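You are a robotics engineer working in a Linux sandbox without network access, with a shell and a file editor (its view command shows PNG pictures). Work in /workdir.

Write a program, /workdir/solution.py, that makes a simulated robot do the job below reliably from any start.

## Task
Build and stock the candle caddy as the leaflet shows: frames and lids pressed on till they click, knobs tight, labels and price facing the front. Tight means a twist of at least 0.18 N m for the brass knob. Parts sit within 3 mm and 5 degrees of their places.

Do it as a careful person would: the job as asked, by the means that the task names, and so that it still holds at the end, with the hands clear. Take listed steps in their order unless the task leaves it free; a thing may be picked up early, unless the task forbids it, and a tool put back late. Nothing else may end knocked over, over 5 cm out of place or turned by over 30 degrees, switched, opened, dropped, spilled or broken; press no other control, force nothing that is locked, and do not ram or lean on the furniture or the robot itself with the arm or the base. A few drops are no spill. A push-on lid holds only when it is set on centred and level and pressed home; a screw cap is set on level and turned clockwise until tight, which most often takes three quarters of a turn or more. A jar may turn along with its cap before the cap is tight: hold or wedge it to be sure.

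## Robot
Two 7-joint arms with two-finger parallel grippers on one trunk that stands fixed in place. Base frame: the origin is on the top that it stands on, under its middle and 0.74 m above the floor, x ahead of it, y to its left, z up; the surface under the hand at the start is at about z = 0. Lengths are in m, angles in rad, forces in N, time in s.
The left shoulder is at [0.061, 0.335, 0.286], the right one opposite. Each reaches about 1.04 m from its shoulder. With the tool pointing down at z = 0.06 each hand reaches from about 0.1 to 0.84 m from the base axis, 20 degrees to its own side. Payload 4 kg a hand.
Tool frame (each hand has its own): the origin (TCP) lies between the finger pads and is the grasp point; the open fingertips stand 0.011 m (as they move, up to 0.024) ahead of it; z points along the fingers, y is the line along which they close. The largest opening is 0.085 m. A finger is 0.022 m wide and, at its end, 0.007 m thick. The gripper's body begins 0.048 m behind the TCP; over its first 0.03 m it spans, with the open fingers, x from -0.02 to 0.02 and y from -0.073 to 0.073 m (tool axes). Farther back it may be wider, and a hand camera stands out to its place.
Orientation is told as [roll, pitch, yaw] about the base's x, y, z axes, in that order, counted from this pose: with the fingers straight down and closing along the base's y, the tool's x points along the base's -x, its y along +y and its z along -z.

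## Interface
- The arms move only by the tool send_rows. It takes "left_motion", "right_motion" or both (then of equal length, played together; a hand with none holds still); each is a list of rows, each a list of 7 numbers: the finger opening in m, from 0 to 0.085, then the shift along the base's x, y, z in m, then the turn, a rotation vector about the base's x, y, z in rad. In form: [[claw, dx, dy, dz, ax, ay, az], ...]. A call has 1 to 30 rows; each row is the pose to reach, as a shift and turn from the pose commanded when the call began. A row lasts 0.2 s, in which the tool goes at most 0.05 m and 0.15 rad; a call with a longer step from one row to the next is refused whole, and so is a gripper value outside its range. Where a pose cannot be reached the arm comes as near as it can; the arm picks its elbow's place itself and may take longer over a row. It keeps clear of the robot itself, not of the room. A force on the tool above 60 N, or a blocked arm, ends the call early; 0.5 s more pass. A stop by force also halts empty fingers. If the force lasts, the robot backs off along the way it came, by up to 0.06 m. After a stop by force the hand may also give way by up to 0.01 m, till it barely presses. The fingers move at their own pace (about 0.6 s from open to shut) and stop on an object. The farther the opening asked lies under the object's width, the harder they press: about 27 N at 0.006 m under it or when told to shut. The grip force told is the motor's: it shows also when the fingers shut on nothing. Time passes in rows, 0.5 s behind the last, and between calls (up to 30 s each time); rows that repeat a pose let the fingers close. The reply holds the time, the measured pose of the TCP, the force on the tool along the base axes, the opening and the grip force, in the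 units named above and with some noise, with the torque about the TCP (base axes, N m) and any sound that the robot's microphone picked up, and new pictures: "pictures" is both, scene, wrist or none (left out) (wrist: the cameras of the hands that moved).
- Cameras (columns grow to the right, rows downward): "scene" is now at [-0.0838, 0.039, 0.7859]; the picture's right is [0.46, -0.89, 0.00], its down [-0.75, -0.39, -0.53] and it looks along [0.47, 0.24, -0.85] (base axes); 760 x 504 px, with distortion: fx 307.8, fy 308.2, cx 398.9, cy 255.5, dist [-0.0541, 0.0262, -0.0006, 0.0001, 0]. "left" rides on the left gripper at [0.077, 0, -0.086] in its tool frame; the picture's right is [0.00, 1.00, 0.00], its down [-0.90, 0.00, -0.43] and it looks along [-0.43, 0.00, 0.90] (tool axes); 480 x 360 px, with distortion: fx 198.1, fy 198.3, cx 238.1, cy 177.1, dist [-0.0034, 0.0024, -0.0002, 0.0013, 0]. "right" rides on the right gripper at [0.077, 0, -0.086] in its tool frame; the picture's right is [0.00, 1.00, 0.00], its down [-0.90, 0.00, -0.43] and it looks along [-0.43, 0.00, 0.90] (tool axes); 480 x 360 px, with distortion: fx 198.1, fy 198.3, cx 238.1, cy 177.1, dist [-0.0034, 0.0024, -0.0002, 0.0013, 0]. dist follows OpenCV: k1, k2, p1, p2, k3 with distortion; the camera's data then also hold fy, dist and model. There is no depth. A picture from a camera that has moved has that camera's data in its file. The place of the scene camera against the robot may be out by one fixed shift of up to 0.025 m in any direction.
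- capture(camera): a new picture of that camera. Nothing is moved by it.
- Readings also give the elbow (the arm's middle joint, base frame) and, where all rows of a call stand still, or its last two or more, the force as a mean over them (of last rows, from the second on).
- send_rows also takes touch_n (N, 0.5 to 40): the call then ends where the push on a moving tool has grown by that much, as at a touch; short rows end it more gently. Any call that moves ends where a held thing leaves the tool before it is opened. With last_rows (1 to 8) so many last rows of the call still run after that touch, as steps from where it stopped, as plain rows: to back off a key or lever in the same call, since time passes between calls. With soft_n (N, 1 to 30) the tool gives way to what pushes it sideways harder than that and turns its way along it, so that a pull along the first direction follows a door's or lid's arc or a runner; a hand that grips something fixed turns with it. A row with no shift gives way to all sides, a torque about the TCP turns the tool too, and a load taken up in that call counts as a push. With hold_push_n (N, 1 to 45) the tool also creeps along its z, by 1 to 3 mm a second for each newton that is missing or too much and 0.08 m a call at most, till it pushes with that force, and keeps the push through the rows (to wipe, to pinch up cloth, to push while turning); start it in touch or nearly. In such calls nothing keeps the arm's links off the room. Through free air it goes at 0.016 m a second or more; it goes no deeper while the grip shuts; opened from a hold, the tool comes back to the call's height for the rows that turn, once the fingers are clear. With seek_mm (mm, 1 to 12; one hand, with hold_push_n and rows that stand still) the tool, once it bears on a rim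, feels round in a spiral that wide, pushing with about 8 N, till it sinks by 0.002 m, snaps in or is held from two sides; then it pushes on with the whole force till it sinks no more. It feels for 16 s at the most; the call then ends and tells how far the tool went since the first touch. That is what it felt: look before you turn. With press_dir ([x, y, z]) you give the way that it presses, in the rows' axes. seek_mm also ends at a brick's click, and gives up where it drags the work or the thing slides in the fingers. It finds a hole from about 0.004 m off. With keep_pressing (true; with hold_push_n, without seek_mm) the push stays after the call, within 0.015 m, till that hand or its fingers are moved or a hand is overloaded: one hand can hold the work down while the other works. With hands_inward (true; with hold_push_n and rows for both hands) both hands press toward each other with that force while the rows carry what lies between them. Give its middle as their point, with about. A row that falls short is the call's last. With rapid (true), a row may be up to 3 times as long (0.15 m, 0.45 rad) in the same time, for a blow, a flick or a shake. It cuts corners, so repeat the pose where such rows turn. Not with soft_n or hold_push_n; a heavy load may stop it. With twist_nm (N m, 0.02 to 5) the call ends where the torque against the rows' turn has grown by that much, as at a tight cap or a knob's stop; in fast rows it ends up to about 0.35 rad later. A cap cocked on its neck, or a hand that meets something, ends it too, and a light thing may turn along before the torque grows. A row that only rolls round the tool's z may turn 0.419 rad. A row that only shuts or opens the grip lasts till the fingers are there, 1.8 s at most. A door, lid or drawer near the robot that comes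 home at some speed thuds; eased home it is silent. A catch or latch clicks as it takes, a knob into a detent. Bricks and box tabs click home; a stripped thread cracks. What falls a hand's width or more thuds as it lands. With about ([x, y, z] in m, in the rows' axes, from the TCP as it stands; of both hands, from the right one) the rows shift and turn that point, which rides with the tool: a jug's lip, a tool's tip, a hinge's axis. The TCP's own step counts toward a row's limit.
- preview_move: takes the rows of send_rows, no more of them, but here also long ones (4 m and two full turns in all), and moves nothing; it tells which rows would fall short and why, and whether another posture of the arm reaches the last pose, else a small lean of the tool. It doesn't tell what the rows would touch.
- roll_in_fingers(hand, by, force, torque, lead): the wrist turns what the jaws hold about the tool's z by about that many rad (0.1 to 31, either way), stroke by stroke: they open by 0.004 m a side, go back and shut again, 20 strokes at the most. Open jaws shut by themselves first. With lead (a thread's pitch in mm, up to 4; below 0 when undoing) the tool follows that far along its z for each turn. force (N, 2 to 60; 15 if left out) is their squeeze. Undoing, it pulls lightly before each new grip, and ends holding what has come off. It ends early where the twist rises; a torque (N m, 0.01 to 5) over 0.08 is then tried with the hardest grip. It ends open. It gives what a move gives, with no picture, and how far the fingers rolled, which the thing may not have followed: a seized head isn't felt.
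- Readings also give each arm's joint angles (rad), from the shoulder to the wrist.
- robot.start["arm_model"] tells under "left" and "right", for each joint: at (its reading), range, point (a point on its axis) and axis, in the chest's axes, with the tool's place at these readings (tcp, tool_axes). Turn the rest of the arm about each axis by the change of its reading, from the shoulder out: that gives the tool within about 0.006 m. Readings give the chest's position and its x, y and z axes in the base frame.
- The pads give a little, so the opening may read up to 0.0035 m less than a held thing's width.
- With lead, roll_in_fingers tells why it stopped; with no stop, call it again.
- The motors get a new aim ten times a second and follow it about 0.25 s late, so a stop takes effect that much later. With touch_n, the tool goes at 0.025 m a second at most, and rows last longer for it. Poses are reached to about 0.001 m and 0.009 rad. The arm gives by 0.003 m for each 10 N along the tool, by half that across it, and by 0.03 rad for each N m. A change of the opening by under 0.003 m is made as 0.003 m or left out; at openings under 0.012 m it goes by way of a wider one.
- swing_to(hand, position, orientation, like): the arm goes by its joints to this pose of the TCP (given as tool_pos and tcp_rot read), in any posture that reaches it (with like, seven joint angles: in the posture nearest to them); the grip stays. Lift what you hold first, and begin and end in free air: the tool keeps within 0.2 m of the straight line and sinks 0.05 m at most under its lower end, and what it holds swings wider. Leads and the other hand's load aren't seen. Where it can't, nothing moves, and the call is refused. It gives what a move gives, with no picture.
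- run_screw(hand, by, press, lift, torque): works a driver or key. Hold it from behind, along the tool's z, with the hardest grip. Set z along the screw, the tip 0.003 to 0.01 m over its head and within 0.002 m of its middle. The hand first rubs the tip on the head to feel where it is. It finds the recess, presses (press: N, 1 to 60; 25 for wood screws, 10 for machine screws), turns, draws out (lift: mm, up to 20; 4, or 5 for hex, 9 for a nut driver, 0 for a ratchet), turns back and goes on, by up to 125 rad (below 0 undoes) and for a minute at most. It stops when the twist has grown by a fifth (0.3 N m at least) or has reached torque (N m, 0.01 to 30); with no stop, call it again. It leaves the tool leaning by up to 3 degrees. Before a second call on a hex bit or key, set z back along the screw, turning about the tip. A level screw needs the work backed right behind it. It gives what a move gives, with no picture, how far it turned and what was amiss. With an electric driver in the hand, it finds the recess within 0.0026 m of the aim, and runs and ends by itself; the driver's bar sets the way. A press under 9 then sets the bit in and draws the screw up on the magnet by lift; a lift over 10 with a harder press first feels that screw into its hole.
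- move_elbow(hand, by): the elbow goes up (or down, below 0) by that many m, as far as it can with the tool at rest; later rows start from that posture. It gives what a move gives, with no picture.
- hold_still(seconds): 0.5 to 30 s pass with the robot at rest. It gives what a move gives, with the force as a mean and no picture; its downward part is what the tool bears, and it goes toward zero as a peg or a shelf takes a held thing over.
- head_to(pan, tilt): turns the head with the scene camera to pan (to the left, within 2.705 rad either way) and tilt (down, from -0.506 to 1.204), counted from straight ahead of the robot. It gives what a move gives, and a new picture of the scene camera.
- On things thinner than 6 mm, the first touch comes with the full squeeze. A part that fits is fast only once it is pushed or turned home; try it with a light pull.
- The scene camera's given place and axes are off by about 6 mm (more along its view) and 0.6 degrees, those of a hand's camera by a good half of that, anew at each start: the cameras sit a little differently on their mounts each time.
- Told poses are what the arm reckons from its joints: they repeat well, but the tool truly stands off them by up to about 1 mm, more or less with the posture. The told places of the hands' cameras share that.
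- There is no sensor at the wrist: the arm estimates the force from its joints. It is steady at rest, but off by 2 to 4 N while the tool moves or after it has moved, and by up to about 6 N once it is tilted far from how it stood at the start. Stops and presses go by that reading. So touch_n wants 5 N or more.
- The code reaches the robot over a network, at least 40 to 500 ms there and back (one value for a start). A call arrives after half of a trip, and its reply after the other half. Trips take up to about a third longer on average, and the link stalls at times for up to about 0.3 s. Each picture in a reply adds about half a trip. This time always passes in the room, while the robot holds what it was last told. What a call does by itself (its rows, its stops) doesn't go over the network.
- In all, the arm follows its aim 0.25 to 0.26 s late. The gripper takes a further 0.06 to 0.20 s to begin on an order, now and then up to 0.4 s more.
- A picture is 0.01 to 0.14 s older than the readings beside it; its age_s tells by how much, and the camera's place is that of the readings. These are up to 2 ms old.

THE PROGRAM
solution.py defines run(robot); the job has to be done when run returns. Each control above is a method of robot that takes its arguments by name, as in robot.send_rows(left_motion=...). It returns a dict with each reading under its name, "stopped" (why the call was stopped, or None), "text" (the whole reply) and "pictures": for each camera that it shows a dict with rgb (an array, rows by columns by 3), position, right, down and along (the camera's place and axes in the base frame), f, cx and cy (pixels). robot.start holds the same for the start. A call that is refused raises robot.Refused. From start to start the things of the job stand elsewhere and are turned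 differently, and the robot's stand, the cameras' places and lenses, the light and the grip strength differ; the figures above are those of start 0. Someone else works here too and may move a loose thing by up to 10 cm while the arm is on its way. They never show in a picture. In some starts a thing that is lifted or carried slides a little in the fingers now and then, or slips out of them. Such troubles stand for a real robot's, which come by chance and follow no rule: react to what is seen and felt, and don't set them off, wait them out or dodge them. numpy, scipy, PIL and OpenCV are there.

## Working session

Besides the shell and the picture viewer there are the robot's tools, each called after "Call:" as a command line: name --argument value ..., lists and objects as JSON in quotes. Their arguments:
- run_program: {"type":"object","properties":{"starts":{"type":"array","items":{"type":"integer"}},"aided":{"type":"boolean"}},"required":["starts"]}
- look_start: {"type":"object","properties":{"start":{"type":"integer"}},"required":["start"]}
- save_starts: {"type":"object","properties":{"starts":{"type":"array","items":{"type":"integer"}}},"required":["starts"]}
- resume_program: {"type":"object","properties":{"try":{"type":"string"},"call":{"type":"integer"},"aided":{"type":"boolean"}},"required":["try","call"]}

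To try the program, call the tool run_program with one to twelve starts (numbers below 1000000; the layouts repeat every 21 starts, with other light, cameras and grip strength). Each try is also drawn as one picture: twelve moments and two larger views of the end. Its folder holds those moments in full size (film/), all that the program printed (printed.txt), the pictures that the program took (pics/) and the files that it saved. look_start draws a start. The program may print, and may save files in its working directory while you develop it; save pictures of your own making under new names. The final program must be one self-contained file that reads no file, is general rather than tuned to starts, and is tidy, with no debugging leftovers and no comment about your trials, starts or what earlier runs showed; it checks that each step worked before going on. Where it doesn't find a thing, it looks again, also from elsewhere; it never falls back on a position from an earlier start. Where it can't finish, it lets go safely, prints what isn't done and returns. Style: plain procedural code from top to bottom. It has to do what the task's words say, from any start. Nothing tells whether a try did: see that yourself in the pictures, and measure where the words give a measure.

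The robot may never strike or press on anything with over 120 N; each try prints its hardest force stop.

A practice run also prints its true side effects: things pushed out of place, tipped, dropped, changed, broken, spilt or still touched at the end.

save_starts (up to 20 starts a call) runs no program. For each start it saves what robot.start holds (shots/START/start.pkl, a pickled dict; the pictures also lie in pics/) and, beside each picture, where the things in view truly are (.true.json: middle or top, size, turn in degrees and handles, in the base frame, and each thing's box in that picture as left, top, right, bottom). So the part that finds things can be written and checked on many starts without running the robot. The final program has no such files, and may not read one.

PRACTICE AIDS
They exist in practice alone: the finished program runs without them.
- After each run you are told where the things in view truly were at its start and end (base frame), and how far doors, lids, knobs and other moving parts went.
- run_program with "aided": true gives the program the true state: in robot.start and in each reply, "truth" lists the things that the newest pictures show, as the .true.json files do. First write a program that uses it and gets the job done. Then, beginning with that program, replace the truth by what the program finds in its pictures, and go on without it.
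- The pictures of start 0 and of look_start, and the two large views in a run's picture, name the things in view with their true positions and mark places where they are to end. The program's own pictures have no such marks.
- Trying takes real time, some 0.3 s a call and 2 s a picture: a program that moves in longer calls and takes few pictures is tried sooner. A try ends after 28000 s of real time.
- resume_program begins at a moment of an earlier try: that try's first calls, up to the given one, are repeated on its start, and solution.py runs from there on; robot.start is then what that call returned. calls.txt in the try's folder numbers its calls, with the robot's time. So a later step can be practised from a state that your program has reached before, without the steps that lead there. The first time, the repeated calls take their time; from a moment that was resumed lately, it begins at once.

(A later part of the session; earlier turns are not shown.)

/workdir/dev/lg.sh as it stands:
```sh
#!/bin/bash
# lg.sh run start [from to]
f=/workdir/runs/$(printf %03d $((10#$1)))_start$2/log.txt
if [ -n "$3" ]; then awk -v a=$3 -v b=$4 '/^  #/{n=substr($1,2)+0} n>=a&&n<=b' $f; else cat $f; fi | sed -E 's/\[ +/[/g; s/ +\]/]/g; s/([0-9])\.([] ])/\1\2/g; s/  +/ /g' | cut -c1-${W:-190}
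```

Call:
run_program --starts '[22,23,26,27,28,31,32,33,34,36,37,38]' --aided true

```text
start 22: the program ran to its end; ended at 1617 s after 616 calls; force stops 0; side effects: none; picture: runs/031_start22/film.png
truly, at the start (base frame, m): caddy base middle [0.306, 0.222, 0.018], turned -107.0 degrees; upper tier middle [0.479, 0.245, 0.014], turned 79.0 degrees; wooden handle bar middle [0.12, 0.095, 0.008], turned -101.0 degrees; small brown candle middle [0.388, 0.476, 0.031], turned 98.0 degrees; small green candle middle [0.392, 0.562, 0.031], turned 48.0 degrees; small brown candle middle [0.293, 0.683, 0.031], turned 28.0 degrees; small green candle middle [0.219, 0.52, 0.031], turned 104.0 degrees; small brown candle middle [0.287, 0.604, 0.031], turned 55.0 degrees; chalk price sign middle [0.496, 0.702, 0.023], turned 67.0 degrees; end frame middle [0.268, -0.124, 0.131], turned 78.0 degrees; brass knob middle [0.466, 0.438, 0.012], turned 106.0 degrees; end frame middle [0.286, -0.036, 0.131], turned 78.0 degrees; brass knob middle [0.542, 0.539, 0.012], turned 88.0 degrees; small candle lid middle [0.508, 0.001, 0.009], turned 86.0 degrees; small candle lid middle [0.523, -0.076, 0.009], turned -48.0 degrees; small candle lid middle [0.484, -0.155, 0.009], turned 96.0 degrees
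truly, at the end (base frame, m): caddy base middle [0.306, 0.222, 0.018], turned -107.0 degrees; upper tier middle [0.314, 0.219, 0.142], turned 74.0 degrees; wooden handle bar middle [0.313, 0.219, 0.242], turned -107.0 degrees; small brown candle middle [0.337, 0.3, 0.043], turned -108.0 degrees; small green candle middle [0.313, 0.221, 0.043], turned -107.0 degrees; small brown candle middle [0.3, 0.171, 0.162], turned -106.0 degrees; small green candle middle [0.329, 0.266, 0.162], turned -107.0 degrees; small brown candle middle [0.29, 0.139, 0.043], turned -107.0 degrees; chalk price sign middle [0.258, 0.237, 0.025], turned -107.0 degrees; end frame middle [0.272, 0.081, 0.137], turned 74.0 degrees; brass knob middle [0.354, 0.359, 0.262], turned 72.0 degrees; end frame middle [0.354, 0.359, 0.137], turned 73.0 degrees; brass knob middle [0.272, 0.081, 0.262], turned 0.0 degrees; small candle lid middle [0.313, 0.221, 0.077], turned 90.0 degrees; small candle lid middle [0.329, 0.266, 0.196], turned -19.0 degrees; small candle lid middle [0.3, 0.171, 0.196], turned 124.0 degrees
Trying again: the tier has slipped out
The caddy is built and stocked.

start 23: the program ran to its end; ended at 1619 s after 691 calls; force stops 0; side effects: none; picture: runs/031_start23/film.png
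truly, at the start (base frame, m): caddy base middle [0.37, 0.21, 0.018], turned 89.0 degrees; upper tier middle [0.569, 0.286, 0.014], turned 85.0 degrees; wooden handle bar middle [0.232, 0.249, 0.008], turned 100.0 degrees; small brown candle middle [0.453, 0.446, 0.031], turned 102.0 degrees; small green candle middle [0.441, 0.56, 0.031], turned 41.0 degrees; small brown candle middle [0.431, 0.647, 0.031], turned -88.0 degrees; small green candle middle [0.35, 0.534, 0.031], turned 163.0 degrees; small brown candle middle [0.348, 0.608, 0.031], turned 89.0 degrees; chalk price sign middle [0.543, 0.654, 0.023], turned 130.0 degrees; end frame middle [0.234, -0.144, 0.131], turned 98.0 degrees; brass knob middle [0.578, 0.512, 0.012], turned 88.0 degrees; end frame middle [0.221, -0.055, 0.131], turned 98.0 degrees; brass knob middle [0.588, 0.567, 0.012], turned 116.0 degrees; small candle lid middle [0.535, 0.045, 0.009], turned 59.0 degrees; small candle lid middle [0.562, -0.068, 0.009], turned 74.0 degrees; small candle lid middle [0.467, -0.22, 0.009], turned 57.0 degrees
truly, at the end (base frame, m): caddy base middle [0.369, 0.21, 0.018], turned 89.0 degrees; upper tier middle [0.362, 0.209, 0.142], turned 89.0 degrees; wooden handle bar middle [0.361, 0.209, 0.242], turned 89.0 degrees; small brown candle middle [0.36, 0.126, 0.043], turned 89.0 degrees; small green candle middle [0.362, 0.209, 0.043], turned 89.0 degrees; small brown candle middle [0.361, 0.26, 0.162], turned 89.0 degrees; small green candle middle [0.36, 0.159, 0.162], turned 90.0 degrees; small brown candle middle [0.363, 0.296, 0.043], turned 90.0 degrees; chalk price sign middle [0.42, 0.21, 0.025], turned 90.0 degrees; end frame middle [0.363, 0.355, 0.137], turned 89.0 degrees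; brass knob middle [0.361, 0.065, 0.262], turned 4.0 degrees; end frame middle [0.361, 0.065, 0.137], turned 89.0 degrees; brass knob middle [0.363, 0.355, 0.262], turned 75.0 degrees; small candle lid middle [0.362, 0.209, 0.077], turned 58.0 degrees; small candle lid middle [0.36, 0.159, 0.196], turned 75.0 degrees; small candle lid middle [0.361, 0.26, 0.196], turned 76.0 degrees
Trying again: the brown candle is not where it was
Trying again: the green candle is not where it was
Trying again: the frame has shifted in the fingers
Trying again: the frame has shifted in the fingers
Trying again: the tier has slipped out
Trying again: the bar has slipped out
The caddy is built and stocked.

start 26: the program ran to its end; ended at 1051 s after 541 calls; force stops 0; side effects: none; picture: runs/031_start26/film.png
truly, at the start (base frame, m): caddy base middle [0.389, 0.217, 0.018], turned 100.0 degrees; upper tier middle [0.543, 0.264, 0.014], turned 89.0 degrees; wooden handle bar middle [0.212, 0.377, 0.008], turned 81.0 degrees; small brown candle middle [0.446, 0.468, 0.031], turned 122.0 degrees; small green candle middle [0.424, 0.551, 0.031], turned 35.0 degrees; small brown candle middle [0.458, 0.66, 0.031], turned 179.0 degrees; small green candle middle [0.323, 0.476, 0.031], turned 147.0 degrees; small brown candle middle [0.303, 0.567, 0.031], turned -72.0 degrees; chalk price sign middle [0.563, 0.663, 0.023], turned 64.0 degrees; end frame middle [0.25, -0.143, 0.131], turned 78.0 degrees; brass knob middle [0.574, 0.48, 0.012], turned 71.0 degrees; end frame middle [0.268, -0.055, 0.131], turned 78.0 degrees; brass knob middle [0.58, 0.563, 0.012], turned 98.0 degrees; small candle lid middle [0.532, 0.029, 0.009], turned 85.0 degrees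; small candle lid middle [0.572, -0.061, 0.009], turned -93.0 degrees; small candle lid middle [0.445, -0.191, 0.009], turned 85.0 degrees
truly, at the end (base frame, m): caddy base middle [0.389, 0.217, 0.018], turned 100.0 degrees; upper tier middle [0.383, 0.216, 0.142], turned 100.0 degrees; wooden handle bar middle [0.383, 0.214, 0.242], turned -80.0 degrees; small brown candle middle [0.398, 0.132, 0.043], turned 101.0 degrees; small green candle middle [0.391, 0.166, 0.162], turned 100.0 degrees; small brown candle middle [0.374, 0.265, 0.162], turned 100.0 degrees; small green candle middle [0.382, 0.216, 0.043], turned 100.0 degrees; small brown candle middle [0.367, 0.298, 0.043], turned 99.0 degrees; chalk price sign middle [0.563, 0.663, 0.023], turned 64.0 degrees; end frame middle [0.356, 0.358, 0.137], turned 100.0 degrees; brass knob middle [0.408, 0.073, 0.262], turned 21.0 degrees; end frame middle [0.408, 0.073, 0.137], turned 100.0 degrees; brass knob middle [0.58, 0.563, 0.012], turned 98.0 degrees; small candle lid middle [0.382, 0.216, 0.077], turned 95.0 degrees; small candle lid middle [0.391, 0.166, 0.196], turned -84.0 degrees; small candle lid middle [0.374, 0.265, 0.196], turned 140.0 degrees
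Trying again: the left hand fell short
Trying again: the left hand fell short
Trying again: the left hand fell short
Trying again: the left hand fell short
Trying again: the left hand fell short
Trying again: the left hand fell short
Trying again: the left hand fell short
Trying again: the left hand fell short
Trying again: the left hand fell short
Trying again: the left hand fell short
Trying again: the left hand fell short
Trying again: the left hand fell short
Stopped: the left hand fell short. Not done: right knob, price sign.

start 27: the program ran to its end; ended at 1448 s after 673 calls; force stops 0; side effects: none; picture: runs/031_start27/film.png
truly, at the start (base frame, m): caddy base middle [0.252, 0.19, 0.018], turned 92.0 degrees; upper tier middle [0.41, 0.184, 0.014], turned 84.0 degrees; wooden handle bar middle [0.147, 0.177, 0.008], turned -88.0 degrees; small brown candle middle [0.281, 0.428, 0.031], turned 132.0 degrees; small green candle middle [0.198, 0.389, 0.031], turned -104.0 degrees; small brown candle middle [0.271, 0.645, 0.031], turned 124.0 degrees; small green candle middle [0.204, 0.461, 0.031], turned 78.0 degrees; chalk price sign middle [0.357, 0.632, 0.023], turned 68.0 degrees; end frame middle [0.119, -0.178, 0.131], turned 97.0 degrees; brass knob middle [0.416, 0.433, 0.012], turned 79.0 degrees; end frame middle [0.108, -0.088, 0.131], turned 97.0 degrees; brass knob middle [0.296, 0.536, 0.012], turned 81.0 degrees; small candle lid middle [0.393, -0.048, 0.009], turned 86.0 degrees; small candle lid middle [0.379, -0.121, 0.009], turned 97.0 degrees; small candle lid middle [0.419, -0.204, 0.009], turned -46.0 degrees; small candle lid middle [0.246, -0.081, 0.009], turned 64.0 degrees
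truly, at the end (base frame, m): caddy base middle [0.252, 0.189, 0.018], turned 92.0 degrees; upper tier middle [0.244, 0.19, 0.142], turned 92.0 degrees; wooden handle bar middle [0.246, 0.19, 0.242], turned 92.0 degrees; small brown candle middle [0.243, 0.273, 0.043], turned 91.0 degrees; small green candle middle [0.245, 0.189, 0.043], turned 92.0 degrees; small brown candle middle [0.247, 0.103, 0.043], turned 92.0 degrees; small green candle middle [0.244, 0.14, 0.162], turned 92.0 degrees; small brown candle middle [0.243, 0.239, 0.162], turned 92.0 degrees; chalk price sign middle [0.357, 0.632, 0.023], turned 68.0 degrees; end frame middle [0.241, 0.334, 0.137], turned 91.0 degrees; brass knob middle [0.249, 0.044, 0.262], turned -4.0 degrees; end frame middle [0.249, 0.044, 0.137], turned 91.0 degrees; brass knob middle [0.296, 0.536, 0.012], turned 81.0 degrees; small candle lid middle [0.245, 0.189, 0.077], turned 112.0 degrees; small candle lid middle [0.243, 0.273, 0.077], turned 99.0 degrees; small candle lid middle [0.243, 0.239, 0.196], turned -21.0 degrees
Trying again: the green candle does not sit right
Trying again: the fingers have missed the lid
Trying again: the lid is not where it was
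Trying again: the left hand fell short
Trying again: the left hand fell short
Trying again: the left hand fell short
Trying again: the left hand fell short
Trying again: the left hand fell short
Trying again: the left hand fell short
Trying again: the left hand fell short
Trying again: the left hand fell short
Trying again: the left hand fell short
Trying again: the left hand fell short
Trying again: the left hand fell short
Trying again: the left hand fell short
Stopped: the left hand fell short. Not done: right knob, price sign.
While taking the left hand clear: the left hand fell short

start 28: the program ran to its end; ended at 1412 s after 552 calls; force stops 0; side effects: none; picture: runs/031_start28/film.png
truly, at the start (base frame, m): caddy base middle [0.37, 0.24, 0.018], turned 94.0 degrees; upper tier middle [0.555, 0.257, 0.014], turned 99.0 degrees; wooden handle bar middle [0.232, 0.228, 0.008], turned 104.0 degrees; small brown candle middle [0.445, 0.456, 0.031], turned -89.0 degrees; small green candle middle [0.458, 0.556, 0.031], turned 45.0 degrees; small brown candle middle [0.318, 0.701, 0.031], turned -44.0 degrees; small green candle middle [0.271, 0.505, 0.031], turned 101.0 degrees; small brown candle middle [0.354, 0.574, 0.031], turned 173.0 degrees; chalk price sign middle [0.557, 0.619, 0.023], turned 59.0 degrees; end frame middle [0.303, -0.16, 0.131], turned 117.0 degrees; brass knob middle [0.596, 0.455, 0.012], turned 111.0 degrees; end frame middle [0.262, -0.08, 0.131], turned 117.0 degrees; brass knob middle [0.544, 0.462, 0.012], turned 69.0 degrees; small candle lid middle [0.491, 0.05, 0.009], turned 94.0 degrees; small candle lid middle [0.568, -0.063, 0.009], turned 49.0 degrees; small candle lid middle [0.543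, -0.188, 0.009], turned 95.0 degrees
truly, at the end (base frame, m): caddy base middle [0.371, 0.239, 0.018], turned 94.0 degrees; upper tier middle [0.365, 0.238, 0.142], turned 94.0 degrees; wooden handle bar middle [0.365, 0.238, 0.242], turned 94.0 degrees; small brown candle middle [0.369, 0.153, 0.043], turned 93.0 degrees; small green candle middle [0.364, 0.238, 0.043], turned 93.0 degrees; small brown candle middle [0.361, 0.287, 0.162], turned 94.0 degrees; small green candle middle [0.368, 0.187, 0.162], turned 93.0 degrees; small brown candle middle [0.359, 0.322, 0.043], turned 94.0 degrees; chalk price sign middle [0.422, 0.241, 0.025], turned 94.0 degrees; end frame middle [0.355, 0.383, 0.137], turned -86.0 degrees; brass knob middle [0.355, 0.383, 0.262], turned 93.0 degrees; end frame middle [0.373, 0.094, 0.137], turned 94.0 degrees; brass knob middle [0.373, 0.094, 0.262], turned 9.0 degrees; small candle lid middle [0.364, 0.238, 0.077], turned 97.0 degrees; small candle lid middle [0.359, 0.322, 0.077], turned 77.0 degrees; small candle lid middle [0.361, 0.287, 0.196], turned 120.0 degrees
Trying again: the brown candle is not where it was
The caddy is built and stocked.

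start 31: the program ran to its end; ended at 1290 s after 565 calls; force stops 0; side effects: none; picture: runs/031_start31/film.png
truly, at the start (base frame, m): caddy base middle [0.297, 0.232, 0.018], turned 80.0 degrees; upper tier middle [0.449, 0.277, 0.014], turned 92.0 degrees; wooden handle bar middle [0.161, 0.358, 0.008], turned -88.0 degrees; small brown candle middle [0.342, 0.488, 0.031], turned 136.0 degrees; small green candle middle [0.315, 0.57, 0.031], turned 59.0 degrees; small brown candle middle [0.356, 0.686, 0.031], turned 116.0 degrees; small green candle middle [0.262, 0.451, 0.031], turned 62.0 degrees; small brown candle middle [0.232, 0.581, 0.031], turned 143.0 degrees; chalk price sign middle [0.477, 0.678, 0.023], turned 59.0 degrees; end frame middle [0.248, -0.095, 0.131], turned 119.0 degrees; brass knob middle [0.463, 0.481, 0.012], turned -115.0 degrees; end frame middle [0.204, -0.016, 0.131], turned 119.0 degrees; brass knob middle [0.493, 0.576, 0.012], turned 119.0 degrees; small candle lid middle [0.457, 0.056, 0.009], turned 77.0 degrees; small candle lid middle [0.427, -0.045, 0.009], turned 98.0 degrees; small candle lid middle [0.445, -0.192, 0.009], turned 86.0 degrees
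truly, at the end (base frame, m): caddy base middle [0.297, 0.232, 0.018], turned 80.0 degrees; upper tier middle [0.29, 0.234, 0.142], turned 80.0 degrees; wooden handle bar middle [0.289, 0.232, 0.242], turned -100.0 degrees; small brown candle middle [0.275, 0.15, 0.043], turned 80.0 degrees; small green candle middle [0.28, 0.185, 0.162], turned 80.0 degrees; small brown candle middle [0.299, 0.284, 0.162], turned 81.0 degrees; small green candle middle [0.29, 0.232, 0.043], turned 81.0 degrees; small brown candle middle [0.306, 0.317, 0.043], turned 80.0 degrees; chalk price sign middle [0.348, 0.224, 0.025], turned 80.0 degrees; end frame middle [0.315, 0.376, 0.137], turned -100.0 degrees; brass knob middle [0.266, 0.091, 0.262], turned 171.0 degrees; end frame middle [0.266, 0.09, 0.137], turned 80.0 degrees; brass knob middle [0.315, 0.376, 0.262], turned 89.0 degrees; small candle lid middle [0.29, 0.232, 0.077], turned 90.0 degrees; small candle lid middle [0.306, 0.317, 0.077], turned 161.0 degrees; small candle lid middle [0.299, 0.284, 0.196], turned 121.0 degrees
Trying again: the fingers have missed the lid
Trying again: the lid is not where it was
The caddy is built and stocked.

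start 32: the program ran to its end; ended at 1526 s after 603 calls; force stops 0; side effects: none; picture: runs/031_start32/film.png
truly, at the start (base frame, m): caddy base middle [0.344, 0.206, 0.018], turned -79.0 degrees; upper tier middle [0.516, 0.232, 0.014], turned 95.0 degrees; wooden handle bar middle [0.205, 0.206, 0.008], turned 82.0 degrees; small brown candle middle [0.386, 0.424, 0.031], turned 137.0 degrees; small green candle middle [0.367, 0.584, 0.031], turned 41.0 degrees; small brown candle middle [0.394, 0.673, 0.031], turned 76.0 degrees; small green candle middle [0.279, 0.463, 0.031], turned 88.0 degrees; small brown candle middle [0.25, 0.554, 0.031], turned 165.0 degrees; chalk price sign middle [0.531, 0.683, 0.023], turned 85.0 degrees; end frame middle [0.262, -0.114, 0.131], turned 75.0 degrees; brass knob middle [0.482, 0.482, 0.012], turned 69.0 degrees; end frame middle [0.286, -0.027, 0.131], turned 75.0 degrees; brass knob middle [0.451, 0.571, 0.012], turned 119.0 degrees; small candle lid middle [0.539, 0.024, 0.009], turned 95.0 degrees; small candle lid middle [0.476, -0.051, 0.009], turned 85.0 degrees; small candle lid middle [0.441, -0.194, 0.009], turned 78.0 degrees
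truly, at the end (base frame, m): caddy base middle [0.344, 0.205, 0.018], turned -79.0 degrees; upper tier middle [0.352, 0.206, 0.142], turned 101.0 degrees; wooden handle bar middle [0.351, 0.207, 0.242], turned 101.0 degrees; small brown candle middle [0.336, 0.29, 0.043], turned -77.0 degrees; small green candle middle [0.353, 0.207, 0.043], turned -79.0 degrees; small brown candle middle [0.363, 0.155, 0.162], turned -79.0 degrees; small green candle middle [0.344, 0.254, 0.162], turned -79.0 degrees; small brown candle middle [0.369, 0.123, 0.043], turned -78.0 degrees; chalk price sign middle [0.294, 0.196, 0.025], turned -79.0 degrees; end frame middle [0.379, 0.064, 0.137], turned 101.0 degrees; brass knob middle [0.323, 0.349, 0.262], turned 35.0 degrees; end frame middle [0.323, 0.349, 0.137], turned 101.0 degrees; brass knob middle [0.379, 0.064, 0.262], turned 20.0 degrees; small candle lid middle [0.353, 0.207, 0.077], turned 105.0 degrees; small candle lid middle [0.369, 0.123, 0.077], turned 96.0 degrees; small candle lid middle [0.363, 0.155, 0.196], turned 88.0 degrees
Trying again: the brown candle is not where it was
The caddy is built and stocked.

start 33: the program ran to its end; ended at 1322 s after 537 calls; force stops 0; side effects: none; picture: runs/031_start33/film.png
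truly, at the start (base frame, m): caddy base middle [0.403, 0.223, 0.018], turned 96.0 degrees; upper tier middle [0.549, 0.275, 0.014], turned 89.0 degrees; wooden handle bar middle [0.233, 0.236, 0.008], turned 84.0 degrees; small brown candle middle [0.434, 0.487, 0.031], turned 136.0 degrees; small green candle middle [0.458, 0.58, 0.031], turned 177.0 degrees; small brown candle middle [0.406, 0.675, 0.031], turned 117.0 degrees; small green candle middle [0.333, 0.514, 0.031], turned 81.0 degrees; small brown candle middle [0.319, 0.656, 0.031], turned 171.0 degrees; chalk price sign middle [0.569, 0.688, 0.023], turned 111.0 degrees; end frame middle [0.329, -0.088, 0.131], turned 119.0 degrees; brass knob middle [0.502, 0.465, 0.012], turned 98.0 degrees; end frame middle [0.285, -0.01, 0.131], turned 119.0 degrees; brass knob middle [0.527, 0.574, 0.012], turned 71.0 degrees; small candle lid middle [0.528, 0.035, 0.009], turned 95.0 degrees; small candle lid middle [0.563, -0.062, 0.009], turned -175.0 degrees; small candle lid middle [0.454, -0.189, 0.009], turned -150.0 degrees
truly, at the end (base frame, m): caddy base middle [0.403, 0.222, 0.018], turned 97.0 degrees; upper tier middle [0.397, 0.222, 0.142], turned 97.0 degrees; wooden handle bar middle [0.396, 0.222, 0.242], turned 97.0 degrees; small brown candle middle [0.406, 0.137, 0.043], turned 97.0 degrees; small green candle middle [0.402, 0.171, 0.162], turned 96.0 degrees; small brown candle middle [0.39, 0.271, 0.162], turned 96.0 degrees; small green candle middle [0.397, 0.221, 0.043], turned 96.0 degrees; small brown candle middle [0.387, 0.306, 0.043], turned 97.0 degrees; chalk price sign middle [0.454, 0.228, 0.025], turned 97.0 degrees; end frame middle [0.379, 0.366, 0.137], turned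 96.0 degrees; brass knob middle [0.413, 0.077, 0.262], turned 21.0 degrees; end frame middle [0.413, 0.078, 0.137], turned 96.0 degrees; brass knob middle [0.379, 0.366, 0.262], turned 40.0 degrees; small candle lid middle [0.397, 0.221, 0.077], turned 102.0 degrees; small candle lid middle [0.402, 0.171, 0.196], turned -145.0 degrees; small candle lid middle [0.39, 0.271, 0.196], turned -98.0 degrees
The caddy is built and stocked.

start 34: the program ran to its end; ended at 1428 s after 593 calls; force stops 0; side effects: none; picture: runs/031_start34/film.png
truly, at the start (base frame, m): caddy base middle [0.288, 0.211, 0.018], turned -81.0 degrees; upper tier middle [0.463, 0.222, 0.014], turned 83.0 degrees; wooden handle bar middle [0.157, 0.223, 0.008], turned 83.0 degrees; small brown candle middle [0.324, 0.483, 0.031], turned 157.0 degrees; small green candle middle [0.336, 0.577, 0.031], turned 42.0 degrees; small brown candle middle [0.336, 0.659, 0.031], turned 117.0 degrees; small green candle middle [0.192, 0.519, 0.031], turned 56.0 degrees; chalk price sign middle [0.458, 0.686, 0.023], turned 95.0 degrees; end frame middle [0.194, -0.128, 0.131], turned 86.0 degrees; brass knob middle [0.467, 0.488, 0.012], turned 86.0 degrees; end frame middle [0.2, -0.038, 0.131], turned 86.0 degrees; brass knob middle [0.427, 0.581, 0.012], turned 7.0 degrees; small candle lid middle [0.438, 0.017, 0.009], turned 88.0 degrees; small candle lid middle [0.443, -0.063, 0.009], turned 102.0 degrees; small candle lid middle [0.375, -0.188, 0.009], turned 148.0 degrees; small candle lid middle [0.342, -0.04, 0.009], turned 93.0 degrees
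truly, at the end (base frame, m): caddy base middle [0.288, 0.211, 0.018], turned -81.0 degrees; upper tier middle [0.296, 0.21, 0.142], turned 99.0 degrees; wooden handle bar middle [0.295, 0.212, 0.242], turned 99.0 degrees; small brown candle middle [0.282, 0.296, 0.043], turned -81.0 degrees; small green candle middle [0.296, 0.212, 0.043], turned -81.0 degrees; small brown candle middle [0.305, 0.16, 0.162], turned -81.0 degrees; small green candle middle [0.289, 0.259, 0.162], turned -81.0 degrees; small brown candle middle [0.308, 0.127, 0.043], turned -81.0 degrees; chalk price sign middle [0.237, 0.203, 0.025], turned -81.0 degrees; end frame middle [0.317, 0.068, 0.137], turned 99.0 degrees; brass knob middle [0.273, 0.355, 0.262], turned 53.0 degrees; end frame middle [0.273, 0.355, 0.137], turned 99.0 degrees; brass knob middle [0.317, 0.068, 0.262], turned -94.0 degrees; small candle lid middle [0.282, 0.296, 0.077], turned -173.0 degrees; small candle lid middle [0.308, 0.127, 0.077], turned 110.0 degrees; small candle lid middle [0.305, 0.16, 0.196], turned 178.0 degrees
Trying again: the left hand fell short
The caddy is built and stocked.

start 36: the program ran to its end; ended at 1102 s after 557 calls; force stops 0; side effects: none; picture: runs/031_start36/film.png
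truly, at the start (base frame, m): caddy base middle [0.393, 0.266, 0.018], turned 95.0 degrees; upper tier middle [0.559, 0.29, 0.014], turned 95.0 degrees; wooden handle bar middle [0.229, 0.248, 0.008], turned 90.0 degrees; small brown candle middle [0.429, 0.477, 0.031], turned 128.0 degrees; small green candle middle [0.437, 0.58, 0.031], turned 58.0 degrees; small brown candle middle [0.45, 0.661, 0.031], turned -164.0 degrees; small green candle middle [0.201, 0.483, 0.031], turned 90.0 degrees; small brown candle middle [0.281, 0.627, 0.031], turned 166.0 degrees; chalk price sign middle [0.558, 0.618, 0.023], turned 66.0 degrees; end frame middle [0.292, -0.143, 0.131], turned 100.0 degrees; brass knob middle [0.496, 0.509, 0.012], turned 102.0 degrees; end frame middle [0.277, -0.054, 0.131], turned 100.0 degrees; brass knob middle [0.582, 0.514, 0.012], turned -14.0 degrees; small candle lid middle [0.572, 0.019, 0.009], turned 87.0 degrees; small candle lid middle [0.542, -0.053, 0.009], turned 72.0 degrees; small candle lid middle [0.463, -0.216, 0.009], turned 61.0 degrees
truly, at the end (base frame, m): caddy base middle [0.393, 0.266, 0.018], turned 95.0 degrees; upper tier middle [0.387, 0.265, 0.142], turned 95.0 degrees; wooden handle bar middle [0.387, 0.265, 0.242], turned 95.0 degrees; small brown candle middle [0.394, 0.182, 0.043], turned 95.0 degrees; small green candle middle [0.386, 0.265, 0.043], turned 96.0 degrees; small brown candle middle [0.382, 0.315, 0.162], turned 95.0 degrees; small green candle middle [0.39, 0.215, 0.162], turned 95.0 degrees; small brown candle middle [0.379, 0.349, 0.043], turned 96.0 degrees; chalk price sign middle [0.558, 0.618, 0.023], turned 66.0 degrees; end frame middle [0.373, 0.41, 0.137], turned 95.0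 degrees; brass knob middle [0.399, 0.121, 0.262], turned 20.0 degrees; end frame middle [0.399, 0.121, 0.137], turned 95.0 degrees; brass knob middle [0.582, 0.514, 0.012], turned -14.0 degrees; small candle lid middle [0.386, 0.265, 0.077], turned 112.0 degrees; small candle lid middle [0.39, 0.215, 0.196], turned 100.0 degrees; small candle lid middle [0.382, 0.315, 0.196], turned 111.0 degrees
Trying again: the green candle is not where it was
solution.py:1788: UserWarning: Gimbal lock detected. Setting third angle to zero since it is not possible to uniquely determine all angles.
  inner=_G[name]; _G[name]=lambda *a,**k: f(inner,*a,**k)
Trying again: the brown candle has slipped out
Trying again: the left hand fell short
Trying again: the left hand fell short
Trying again: the left hand fell short
Trying again: the left hand fell short
Trying again: the left hand fell short
Trying again: the left hand fell short
Trying again: the left hand fell short
Trying again: the left hand fell short
Trying again: the left hand fell short
Trying again: the left hand fell short
Trying again: the left hand fell short
Trying again: the left hand fell short
Stopped: the left hand fell short. Not done: right knob, price sign.
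While taking the left hand clear: the left hand fell short

start 37: the program ran to its end; ended at 1410 s after 630 calls; force stops 0; side effects: none; picture: runs/031_start37/film.png
truly, at the start (base frame, m): caddy base middle [0.433, 0.224, 0.018], turned 82.0 degrees; upper tier middle [0.577, 0.223, 0.014], turned 95.0 degrees; wooden handle bar middle [0.248, 0.312, 0.008], turned 93.0 degrees; small brown candle middle [0.455, 0.434, 0.031], turned 126.0 degrees; small green candle middle [0.445, 0.536, 0.031], turned 57.0 degrees; small brown candle middle [0.457, 0.694, 0.031], turned 100.0 degrees; small green candle middle [0.325, 0.465, 0.031], turned 70.0 degrees; small brown candle middle [0.38, 0.639, 0.031], turned 73.0 degrees; chalk price sign middle [0.561, 0.624, 0.023], turned 72.0 degrees; end frame middle [0.287, -0.088, 0.131], turned 130.0 degrees; brass knob middle [0.528, 0.513, 0.012], turned 111.0 degrees; end frame middle [0.23, -0.019, 0.131], turned 130.0 degrees; brass knob middle [0.584, 0.455, 0.012], turned -16.0 degrees; small candle lid middle [0.575, 0.014, 0.009], turned 78.0 degrees; small candle lid middle [0.562, -0.063, 0.009], turned 104.0 degrees; small candle lid middle [0.539, -0.173, 0.009], turned 100.0 degrees
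truly, at the end (base frame, m): caddy base middle [0.433, 0.224, 0.018], turned 82.0 degrees; upper tier middle [0.426, 0.226, 0.142], turned 82.0 degrees; wooden handle bar middle [0.426, 0.224, 0.242], turned 81.0 degrees; small brown candle middle [0.415, 0.141, 0.043], turned 82.0 degrees; small green candle middle [0.419, 0.177, 0.162], turned 82.0 degrees; small brown candle middle [0.431, 0.275, 0.162], turned 82.0 degrees; small green candle middle [0.425, 0.226, 0.043], turned 81.0 degrees; small brown candle middle [0.439, 0.31, 0.043], turned 82.0 degrees; chalk price sign middle [0.483, 0.217, 0.025], turned 82.0 degrees; end frame middle [0.405, 0.082, 0.137], turned 82.0 degrees; brass knob middle [0.447, 0.368, 0.262], turned 85.0 degrees; end frame middle [0.447, 0.368, 0.137], turned -98.0 degrees; brass knob middle [0.405, 0.082, 0.262], turned -88.0 degrees; small candle lid middle [0.425, 0.226, 0.077], turned 91.0 degrees; small candle lid middle [0.439, 0.31, 0.077], turned 150.0 degrees; small candle lid middle [0.431, 0.275, 0.196], turned 137.0 degrees
Trying again: the green candle has slipped out
Trying again: the lid has slipped out
The caddy is built and stocked.

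start 38: the program ran to its end; ended at 1423 s after 553 calls; force stops 0; side effects: none; picture: runs/031_start38/film.png
truly, at the start (base frame, m): caddy base middle [0.41, 0.238, 0.018], turned 94.0 degrees; upper tier middle [0.569, 0.303, 0.014], turned -91.0 degrees; wooden handle bar middle [0.254, 0.232, 0.008], turned 83.0 degrees; small brown candle middle [0.438, 0.45, 0.031], turned 138.0 degrees; small green candle middle [0.459, 0.548, 0.031], turned 22.0 degrees; small brown candle middle [0.367, 0.699, 0.031], turned 146.0 degrees; small green candle middle [0.313, 0.466, 0.031], turned 26.0 degrees; small brown candle middle [0.37, 0.615, 0.031], turned 135.0 degrees; chalk price sign middle [0.459, 0.722, 0.023], turned 66.0 degrees; end frame middle [0.319, -0.126, 0.131], turned 95.0 degrees; brass knob middle [0.526, 0.492, 0.012], turned 99.0 degrees; end frame middle [0.311, -0.036, 0.131], turned 95.0 degrees; brass knob middle [0.577, 0.516, 0.012], turned -3.0 degrees; small candle lid middle [0.582, 0.015, 0.009], turned 95.0 degrees; small candle lid middle [0.53, -0.081, 0.009], turned 90.0 degrees; small candle lid middle [0.532, -0.165, 0.009], turned 123.0 degrees
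truly, at the end (base frame, m): caddy base middle [0.41, 0.238, 0.018], turned 94.0 degrees; upper tier middle [0.404, 0.236, 0.142], turned -85.0 degrees; wooden handle bar middle [0.404, 0.237, 0.242], turned 94.0 degrees; small brown candle middle [0.409, 0.153, 0.043], turned 95.0 degrees; small green candle middle [0.408, 0.186, 0.162], turned 94.0 degrees; small brown candle middle [0.4, 0.286, 0.162], turned 94.0 degrees; small green candle middle [0.405, 0.238, 0.043], turned 95.0 degrees; small brown candle middle [0.398, 0.323, 0.043], turned 94.0 degrees; chalk price sign middle [0.461, 0.242, 0.025], turned 95.0 degrees; end frame middle [0.393, 0.382, 0.137], turned 94.0 degrees; brass knob middle [0.414, 0.093, 0.262], turned 41.0 degrees; end frame middle [0.414, 0.093, 0.137], turned 94.0 degrees; brass knob middle [0.393, 0.382, 0.262], turned -37.0 degrees; small candle lid middle [0.405, 0.238, 0.077], turned 121.0 degrees; small candle lid middle [0.408, 0.186, 0.196], turned 117.0 degrees; small candle lid middle [0.4, 0.285, 0.196], turned 150.0 degrees
The caddy is built and stocked.
```

```bash
cd /workdir; for s in 26 27 34 36; do echo "#### $s"; n=$(grep -n "MISHAP ('the left hand fell" runs/031_start$s/log.txt | head -1 | cut -d: -f1); sed -n "$((n-11)),$((n+6))p" runs/031_start$s/log.txt | sed -E 's/\[ +/[/g; s/ +\]/]/g; s/([0-9])\.([] ])/\1\2/g; s/  +/ /g; s/left hand out of reach, approached as far as the arm can/OOR/; s/F\[[^]]*\] //' | grep -v "plan " | cut -c1-150; done
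```

```text
#### 26
 #466 t960 l 1 p[408 73.3 278.7] gap41.2 sw-176 q7 2.87 J-0.1,-1.3
 #467 t962 l 4 p[407.7 73.4 349] gap41.2 sw-160 q7 2.93 J-0.1,-1.3
== install knob call 467 t962 real 1026 cpu 54
 - look_ahead
 #468 t964 l 9 p[370.1 344 329.9] gap41.2 sw-259 q7 3.00 J-1.1,-2.0
 #469 t965 l move_elbow {'by': 0.2} p[370.2 344 330] gap41.2 sw-253 q7 3.04 J-1.1,-2.0
 TEXT ['OOR: row 1']
 #472 t968 l 21 p[369.8 347.1 329.5] gap41.2 sw-270 q7 3.06 J-0.8,-2.3
 TEXT ['OOR: row 4 (row 4: joint 6, 7 at its end (1 is at the shoulder); short by 0.001 m and 0.07 rad)']
 #473 t969 l 4 p[370.6 343.8 329.2] gap41.2 sw-276 q7 2.75 J-0.9,-2.2
!!! MISHAP ('the left hand fell short',) call 473 follow < travel < views_round < look_ahead < bring < install < act < persist < run
 - look_ahead
 #474 t970 l 1 p[370.5 343.7 329.3] gap41.2 sw-275 q7 2.75 J-0.9,-2.2
 #475 t972 l move_elbow {'by': 0.2} p[370.5 343.8 330] gap41.2 sw-250 q7 3.05 J-1.1,-1.9
 TEXT ['OOR: row 1']
 #478 t975 l 21 p[417.6 346.8 327.9] gap41.2 sw-260 q7 3.06 J-0.8,-2.2
#### 27
 #642 t1409 l 1 p[248.8 43.2 278.6] gap42.2 sw-237 q7 3.06 J-0.0,-1.7
 #643 t1411 l 4 p[248.3 44 348.4] gap42.2 sw-234 q7 3.06 J0.0,-1.9
== install knob call 643 t1411 real 1586 cpu 137
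 - look_ahead
 #644 t1414 l 10 p[241.1 316.3 329.9] gap42.2 sw-288 q7 3.00 J-0.8,-2.5
 #645 t1415 l move_elbow {'by': 0.2} p[241.3 315.9 330] gap42.2 sw-292 q7 3.05 J-0.9,-2.5
 TEXT ['OOR: row 1']
 #648 t1417 l 4 p[243.2 314.7 379.1] gap42.2 sw-277 q7 3.06 J-0.8,-2.5
 TEXT ['OOR: row 3 (row 3: joint 6, 7 at its end (1 is at the shoulder); short by 0.032 m and 0.0 rad)']
 #649 t1418 l 2 p[242 315 329.3] gap42.2 sw-290 q7 3.03 J-0.8,-2.5
!!! MISHAP ('the left hand fell short',) call 649 follow < swing < travel < views_round < look_ahead < bring < install < act < persist < run
 - look_ahead
 #650 t1420 l 4 p[242.5 314.5 379.3] gap42.2 sw-278 q7 3.07 J-0.8,-2.5
 TEXT ['OOR: row 3 (row 3: joint 6, 7 at its end (1 is at the shoulder); short by 0.033 m and 0.0 rad)']
 #651 t1421 l 2 p[241.2 315 329.8] gap42.2 sw-290 q7 3.01 J-0.8,-2.5
!!! MISHAP ('the left hand fell short',) call 651 follow < swing < travel < views_round < look_ahead < bring < install < act < persist < run
#### 34
 #465 t985 l 2 {'touch_n': 6} p[272.7 354.9 278.4] gap42.0 sw-245 q7 2.58 J1.5,0.9
 #466 t996 l roll_in_fingers {'by': 2, 'force': 20, 'lead': np.float64(1.0), 'torque': 0.32} p[272.6 354.8 278.4] gap38.0 sw-254 q7 2.65 J1.5,0.9 STOP
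 TEXT ['fingers rolled: 0.035', 'strokes: 2']
 #467 t998 l 1 p[272.6 354.8 278.4] gap42.0 sw-254 q7 2.65 J1.5,0.9
 #468 t999 l 4 p[272.2 355.2 348.4] gap42.0 sw-248 q7 2.69 J1.5,0.8
== install knob call 468 t999 real 1104 cpu 66
 - look_ahead
 #469 t1002 l 21 p[303.4 317.4 347.3] gap42.0 sw-274 q7 3.06 J2.3,0.7
 TEXT ['OOR: row 11 (row 11: joint 6, 7 at its end (1 is at the shoulder); short by 0.006 m and 0.14 rad)']
 #470 t1004 l 5 p[289.5 337.8 348.6] gap42.0 sw-286 q7 2.72 J2.0,0.7
!!! MISHAP ('the left hand fell short',) call 470 follow < travel < views_round < look_ahead < bring < install < act < persist < run
 - look_ahead
 #471 t1007 l 10 p[324.3 50.9 330] gap42.0 sw-226 q7 2.71 J3.0,1.4
 #472 t1008 l move_elbow {'by': 0.2} p[324.5 51.3 329.6] gap42.0 sw-157 q7 3.00 J2.9,1.7
 TEXT ['OOR: row 1']
 #475 t1011 l 2 p[324.5 51.9 379.7] gap42.0 sw-169 q7 2.95 J3.0,1.5
#### 36
 #527 t1047 l move_elbow {'by': 0.2} p[587.8 516.3 291.3] gap42.1 sw143 q7 -1.53 J-3.1,-1.9
 TEXT ['OOR: row 1']
 #528 t1049 l 5 p[587.8 516.4 97.1] gap42.1 sw179 q7 -1.37 J-3.0,-2.0
 #529 t1050 l move_elbow {'by': 0.2} p[587.9 516.2 97.5] gap42.1 sw163 q7 -1.42 J-3.0,-2.2
 TEXT ['OOR: row 1']
 fit@531 stand q0.89 n81 x17 moved [-4 4 0] [0 0 41] at [558.6 618.3 0] 
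 fit@531 knob q0.86 n44 x17 moved [-6.1 -1.9 0] [0 0 -0] at [581.9 514.1 0] ERR -0.1 0.1 0.0 yaw 0.0 tilt 0
 #532 t1054 l 11 p[587.8 514.4 338.1] gap42.1 sw149 q7 -1.47 J-3.1,-1.6
 TEXT ['OOR: row 7 (row 7: joint 1 at its end (1 is at the shoulder); short by 0.007 m and 0.0 rad)']
 #533 t1056 l 5 p[588.6 516.2 167.1] gap42.1 sw204 q7 -1.30 J-3.0,-1.7
!!! MISHAP ('the left hand fell short',) call 533 follow < swing < travel < approach < fetch < take_up < bring < install < act < persist < run
 - look_ahead
 #534 t1058 l 9 p[588.5 515.7 334.5] gap42.1 sw155 q7 -1.44 J-3.1,-1.5
 TEXT ['OOR: row 5 (row 5: joint 1, 6 at its end (1 is at the shoulder); short by 0.01 m and 0.0 rad)']
 #535 t1059 l 5 p[588.7 515.7 167.6] gap42.1 sw206 q7 -1.29 J-2.9,-1.6
!!! MISHAP ('the left hand fell short',) call 535 follow < swing < travel < views_round < look_ahead < bring < install < act < persist < run
```

```bash
cd /workdir && f() { dev/lg.sh $1 $2 $3 $4 | sed -E "s/left hand out of reach, approached as far as the arm can/OOR/; s/F\[[^]]*\] //; s/np.float64//; s/'force': 20, //; s/ t[0-9]+ / /; s/STOP the (force|twist).*/STOP/" | grep -v "plan \|fit@\|OOR: row 1'" | cut -c1-150; }; f 31 26 432 467; echo; f 31 36 500 528
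```

```text
 #432 l 7 p[533.3 244.4 331.7] gap41.2 sw-21 q7 2.45 J0.1,-0.2
 #433 l 7 p[571.2 479.9 331.9] gap41.2 sw2 q7 2.28 J-0.3,0.1
 #434 l 6 p[571.7 479.6 97.3] gap41.2 sw3 q7 2.29 J-0.3,0.1
 #437 l 5 {'touch_n': 6} p[574 478.9 27.7] gap41.2 sw0 q7 2.29 J-0.3,0.0
 #438 l 1 p[574.1 478.4 27.9] gap41.2 sw1 q7 2.28 J-0.3,0.0
 #439 l 1 p[574.1 478.5 27.9] gap26.0 sw1 q7 2.28 J-0.3,0.0
 #442 l 4 p[573.7 478.5 98] gap26.0 sw3 q7 2.29 J-0.3,0.1
 - set_down
 #443 l 7 p[575.3 441 317.7] gap26.0 sw-0 q7 2.24 J-0.2,0.0
 #444 l 7 p[513 198 320.2] gap26.0 sw-15 q7 2.02 J0.2,-0.1
 #445 l 5 p[408.1 72.9 319.5] gap26.0 sw-27 q7 1.87 J0.5,-0.2
 #448 l 3 {'touch_n': 6} p[408.4 72.1 295.7] gap26.0 sw-28 q7 1.86 J0.5,-0.2
 #449 l 1 p[408.3 73.2 293.6] gap26.0 sw-28 q7 1.87 J0.5,-0.2
 #450 l 14 {'touch_n': 6} p[407.7 72.3 284.3] gap26.0 sw-29 q7 1.86 J0.5,-0.2 STOP
 #451 l roll_in_fingers {'by': 3, 'lead': (1.0), 'torque': 0.25} p[408.2 73.1 284.1] gap39.1 sw-134 q7 2.41 J-0.0,-1.1
 TEXT ['fingers rolled: 3.002', 'strokes: 3']
 #452 l 1 p[408.2 73.1 284] gap42.3 sw-134 q7 2.41 J-0.0,-1.1
 - let_go
 #453 l 1 p[408.2 73.1 284] gap42.3 sw-134 q7 2.41 J-0.0,-1.1
 #454 l 4 p[408.1 73.1 354.8] gap42.3 sw-122 q7 2.47 J-0.0,-1.1
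 - screw_on
 #455 l 5 {'touch_n': 6} p[408.3 73.4 283.2] gap42.3 sw-134 q7 2.41 J-0.0,-1.1
 #456 l roll_in_fingers {'by': 16, 'lead': (1.0), 'torque': 0.25} p[409 73.2 282.5] gap38.4 sw-199 q7 3.06 J-0.1,-1.4
 TEXT ['fingers rolled: 13.439', 'strokes: 5']
 #457 l 1 p[408.9 73.2 282.5] gap41.2 sw-199 q7 3.06 J-0.1,-1.4
 #458 l 2 {'touch_n': 6} p[408 73 281.9] gap41.2 sw-210 q7 3.02 J-0.1,-1.5
 #459 l roll_in_fingers {'by': 16, 'lead': (1.0), 'torque': 0.25} p[407.9 73.6 279.4] gap38.0 sw-202 q7 3.06 J-0.1,-1.4
 TEXT ['fingers rolled: 15.708', 'strokes: 6']
 #460 l 1 p[407.9 73.6 279.4] gap41.2 sw-202 q7 3.06 J-0.1,-1.4
 #461 l 2 {'touch_n': 6} p[408.4 73.7 278.4] gap41.2 sw-211 q7 3.02 J-0.1,-1.5
 #462 l roll_in_fingers {'by': 16, 'lead': (1.0), 'torque': 0.25} p[407.8 72.8 278.7] gap38.0 sw-129 q7 1.99 J-0.0,-1.0 STOP
 TEXT ['fingers rolled: 5.725', 'strokes: 4']
 #463 l 1 p[407.8 72.8 278.6] gap41.2 sw-129 q7 1.99 J-0.0,-1.0
 #464 l 2 {'touch_n': 6} p[407.7 72.8 278.7] gap41.2 sw-129 q7 1.99 J-0.0,-1.0
 #465 l roll_in_fingers {'by': 2, 'lead': (1.0), 'torque': 0.32} p[408 73.3 278.7] gap38.4 sw-176 q7 2.87 J-0.1,-1.3 STOP
 TEXT ['fingers rolled: 0.768', 'strokes: 2']
 #466 l 1 p[408 73.3 278.7] gap41.2 sw-176 q7 2.87 J-0.1,-1.3
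 #467 l 4 p[407.7 73.4 349] gap41.2 sw-160 q7 2.93 J-0.1,-1.3
== install knob call 467 real 1026 cpu 54
 - look_ahead

 #500 l 1 p[399.4 120.9 283.5] gap41.3 sw-39 q7 1.48 J0.2,-0.4
 - let_go
 #501 l 1 p[399.4 120.9 283.5] gap41.3 sw-39 q7 1.48 J0.2,-0.4
 #502 l 4 p[399.1 121.4 353.9] gap41.3 sw-35 q7 1.49 J0.2,-0.4
 - screw_on
 #503 l 5 {'touch_n': 6} p[399.2 121.1 282.9] gap41.3 sw-40 q7 1.48 J0.2,-0.4
 #504 l roll_in_fingers {'by': 16, 'lead': (1.0), 'torque': 0.25} p[399.5 121.2 282.2] gap37.8 sw-225 q7 3.06 J-0.3,-1.6
 TEXT ['fingers rolled: 14.835', 'strokes: 6']
 #505 l 1 p[399.5 121.2 282.2] gap42.1 sw-225 q7 3.06 J-0.3,-1.6
 #506 l 2 {'touch_n': 6} p[399.7 120.4 280.5] gap42.1 sw-234 q7 3.01 J-0.3,-1.7
 #507 l roll_in_fingers {'by': 16, 'lead': (1.0), 'torque': 0.25} p[399.3 121.2 279.2] gap37.8 sw-224 q7 3.06 J-0.3,-1.6
 TEXT ['fingers rolled: 12.566', 'strokes: 5']
 #508 l 1 p[399.3 121.2 279.1] gap42.1 sw-224 q7 3.06 J-0.3,-1.6
 #509 l 2 {'touch_n': 6} p[399.4 121.1 278.3] gap42.1 sw-233 q7 3.02 J-0.3,-1.6
 #510 l roll_in_fingers {'by': 16, 'lead': (1.0), 'torque': 0.25} p[398.8 121.8 277] gap37.8 sw-74 q7 0.68 J0.0,-0.7 STOP
 TEXT ['fingers rolled: 7.522', 'strokes: 5']
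 #511 l 1 p[398.9 121.8 276.9] gap42.1 sw-74 q7 0.68 J0.0,-0.7
 #512 l 2 {'touch_n': 6} p[399.5 120.7 278] gap42.1 sw-75 q7 0.68 J0.0,-0.7
 #513 l roll_in_fingers {'by': 2, 'lead': (1.0), 'torque': 0.32} p[399.2 120.5 277.9] gap37.8 sw-76 q7 0.76 J0.0,-0.7 STOP
 TEXT ['fingers rolled: 0.017', 'strokes: 2']
 #514 l 1 p[399.2 120.5 277.9] gap42.1 sw-76 q7 0.76 J0.0,-0.7
 #515 l 4 p[399.5 121 348.3] gap42.1 sw-66 q7 0.80 J0.0,-0.7
== install knob call 515 real 1169 cpu 78
 - look_ahead
 #516 l 10 p[373.2 428.4 329.7] gap42.1 sw-16 q7 1.84 J-0.7,-0.4
 #519 l 18 p[337 395.3 321.2] gap42.1 sw101 q7 0.12 J-1.0,-0.6
 #522 l 21 p[390.3 402.6 329.6] gap42.1 sw193 q7 -1.86 J-2.3,-1.4
 #523 l move_elbow {'by': 0.2} p[390.3 402.8 329.9] gap42.1 sw84 q7 -2.24 J-2.4,-1.9
 stud@525 q0.94 n31 moved [-0.3 0.5 -0] ERR 0.3 0.1 -0.0 yaw 0.3 tilt 0
 - fetch
 #526 l 7 p[588.1 517.3 291.7] gap42.1 sw165 q7 -1.44 J-3.0,-1.7
 #527 l move_elbow {'by': 0.2} p[587.8 516.3 291.3] gap42.1 sw143 q7 -1.53 J-3.1,-1.9
 #528 l 5 p[587.8 516.4 97.1] gap42.1 sw179 q7 -1.37 J-3.0,-2.0
```

```bash
cd /workdir && python3 - <<'E'
import re,glob,numpy as np
for f in sorted(glob.glob('runs/031_start*/log.txt')):
    out=[];prev=0;sw=0;me=0;step=0
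    for l in open(f):
        if l.startswith('=='): step+=1
        m=re.match(r'\s+#(\d+) t\d+ ([lr]) (\S+).* p\[\s*(\S+)\s+(\S+)\s+(\S+?)\s*\].* sw(-?\d+) q7 (\S+) J(\S+),(\S+)',l)
        if not m: continue
        h=m[2];x,y,z=map(float,m.group(4,5,6));q1,q3=float(m[9]),float(m[10])
        sw+=m[3]=='swing_to'; me+=m[3]=='move_elbow'
        b=np.arctan2(y-(330 if h=='l' else -330),x-60)*(-1 if h=='l' else 1)
        bad=abs(q1-b)>1.7 or abs(q3)>2.0
        if bad and not prev: out.append(f"s{step}#{m[1]}{h}({q1-b:.1f},{q3})")
        prev=bad
    print(f[14:17],'swings',sw,'elbows',me,' '.join(out[:9]))
E
```

```text
22/ swings 10 elbows 3 
23/ swings 14 elbows 3 
26/ swings 6 elbows 15 s16#472l(-0.7,-2.3) s16#478l(-0.8,-2.2) s16#484l(-0.9,-2.2) s16#490l(-0.8,-2.1) s16#496l(-0.9,-2.2) s16#502l(-0.8,-2.1) s16#508l(-0.9,-2.2) s16#515l(-1.0,-2.1) s16#520l(-1.0,-2.1)
27/ swings 11 elbows 10 s8#374l(-2.3,-2.0) s11#455l(1.9,1.6) s16#644l(-0.9,-2.5)
28/ swings 6 elbows 4 
31/ swings 6 elbows 4 
32/ swings 10 elbows 3 
33/ swings 6 elbows 5 
34/ swings 11 elbows 4 s15#457l(1.9,0.8) s16#469l(2.2,0.7)
36/ swings 5 elbows 6 s16#522l(-2.1,-1.4)
37/ swings 7 elbows 3 
38/ swings 6 elbows 4 
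```

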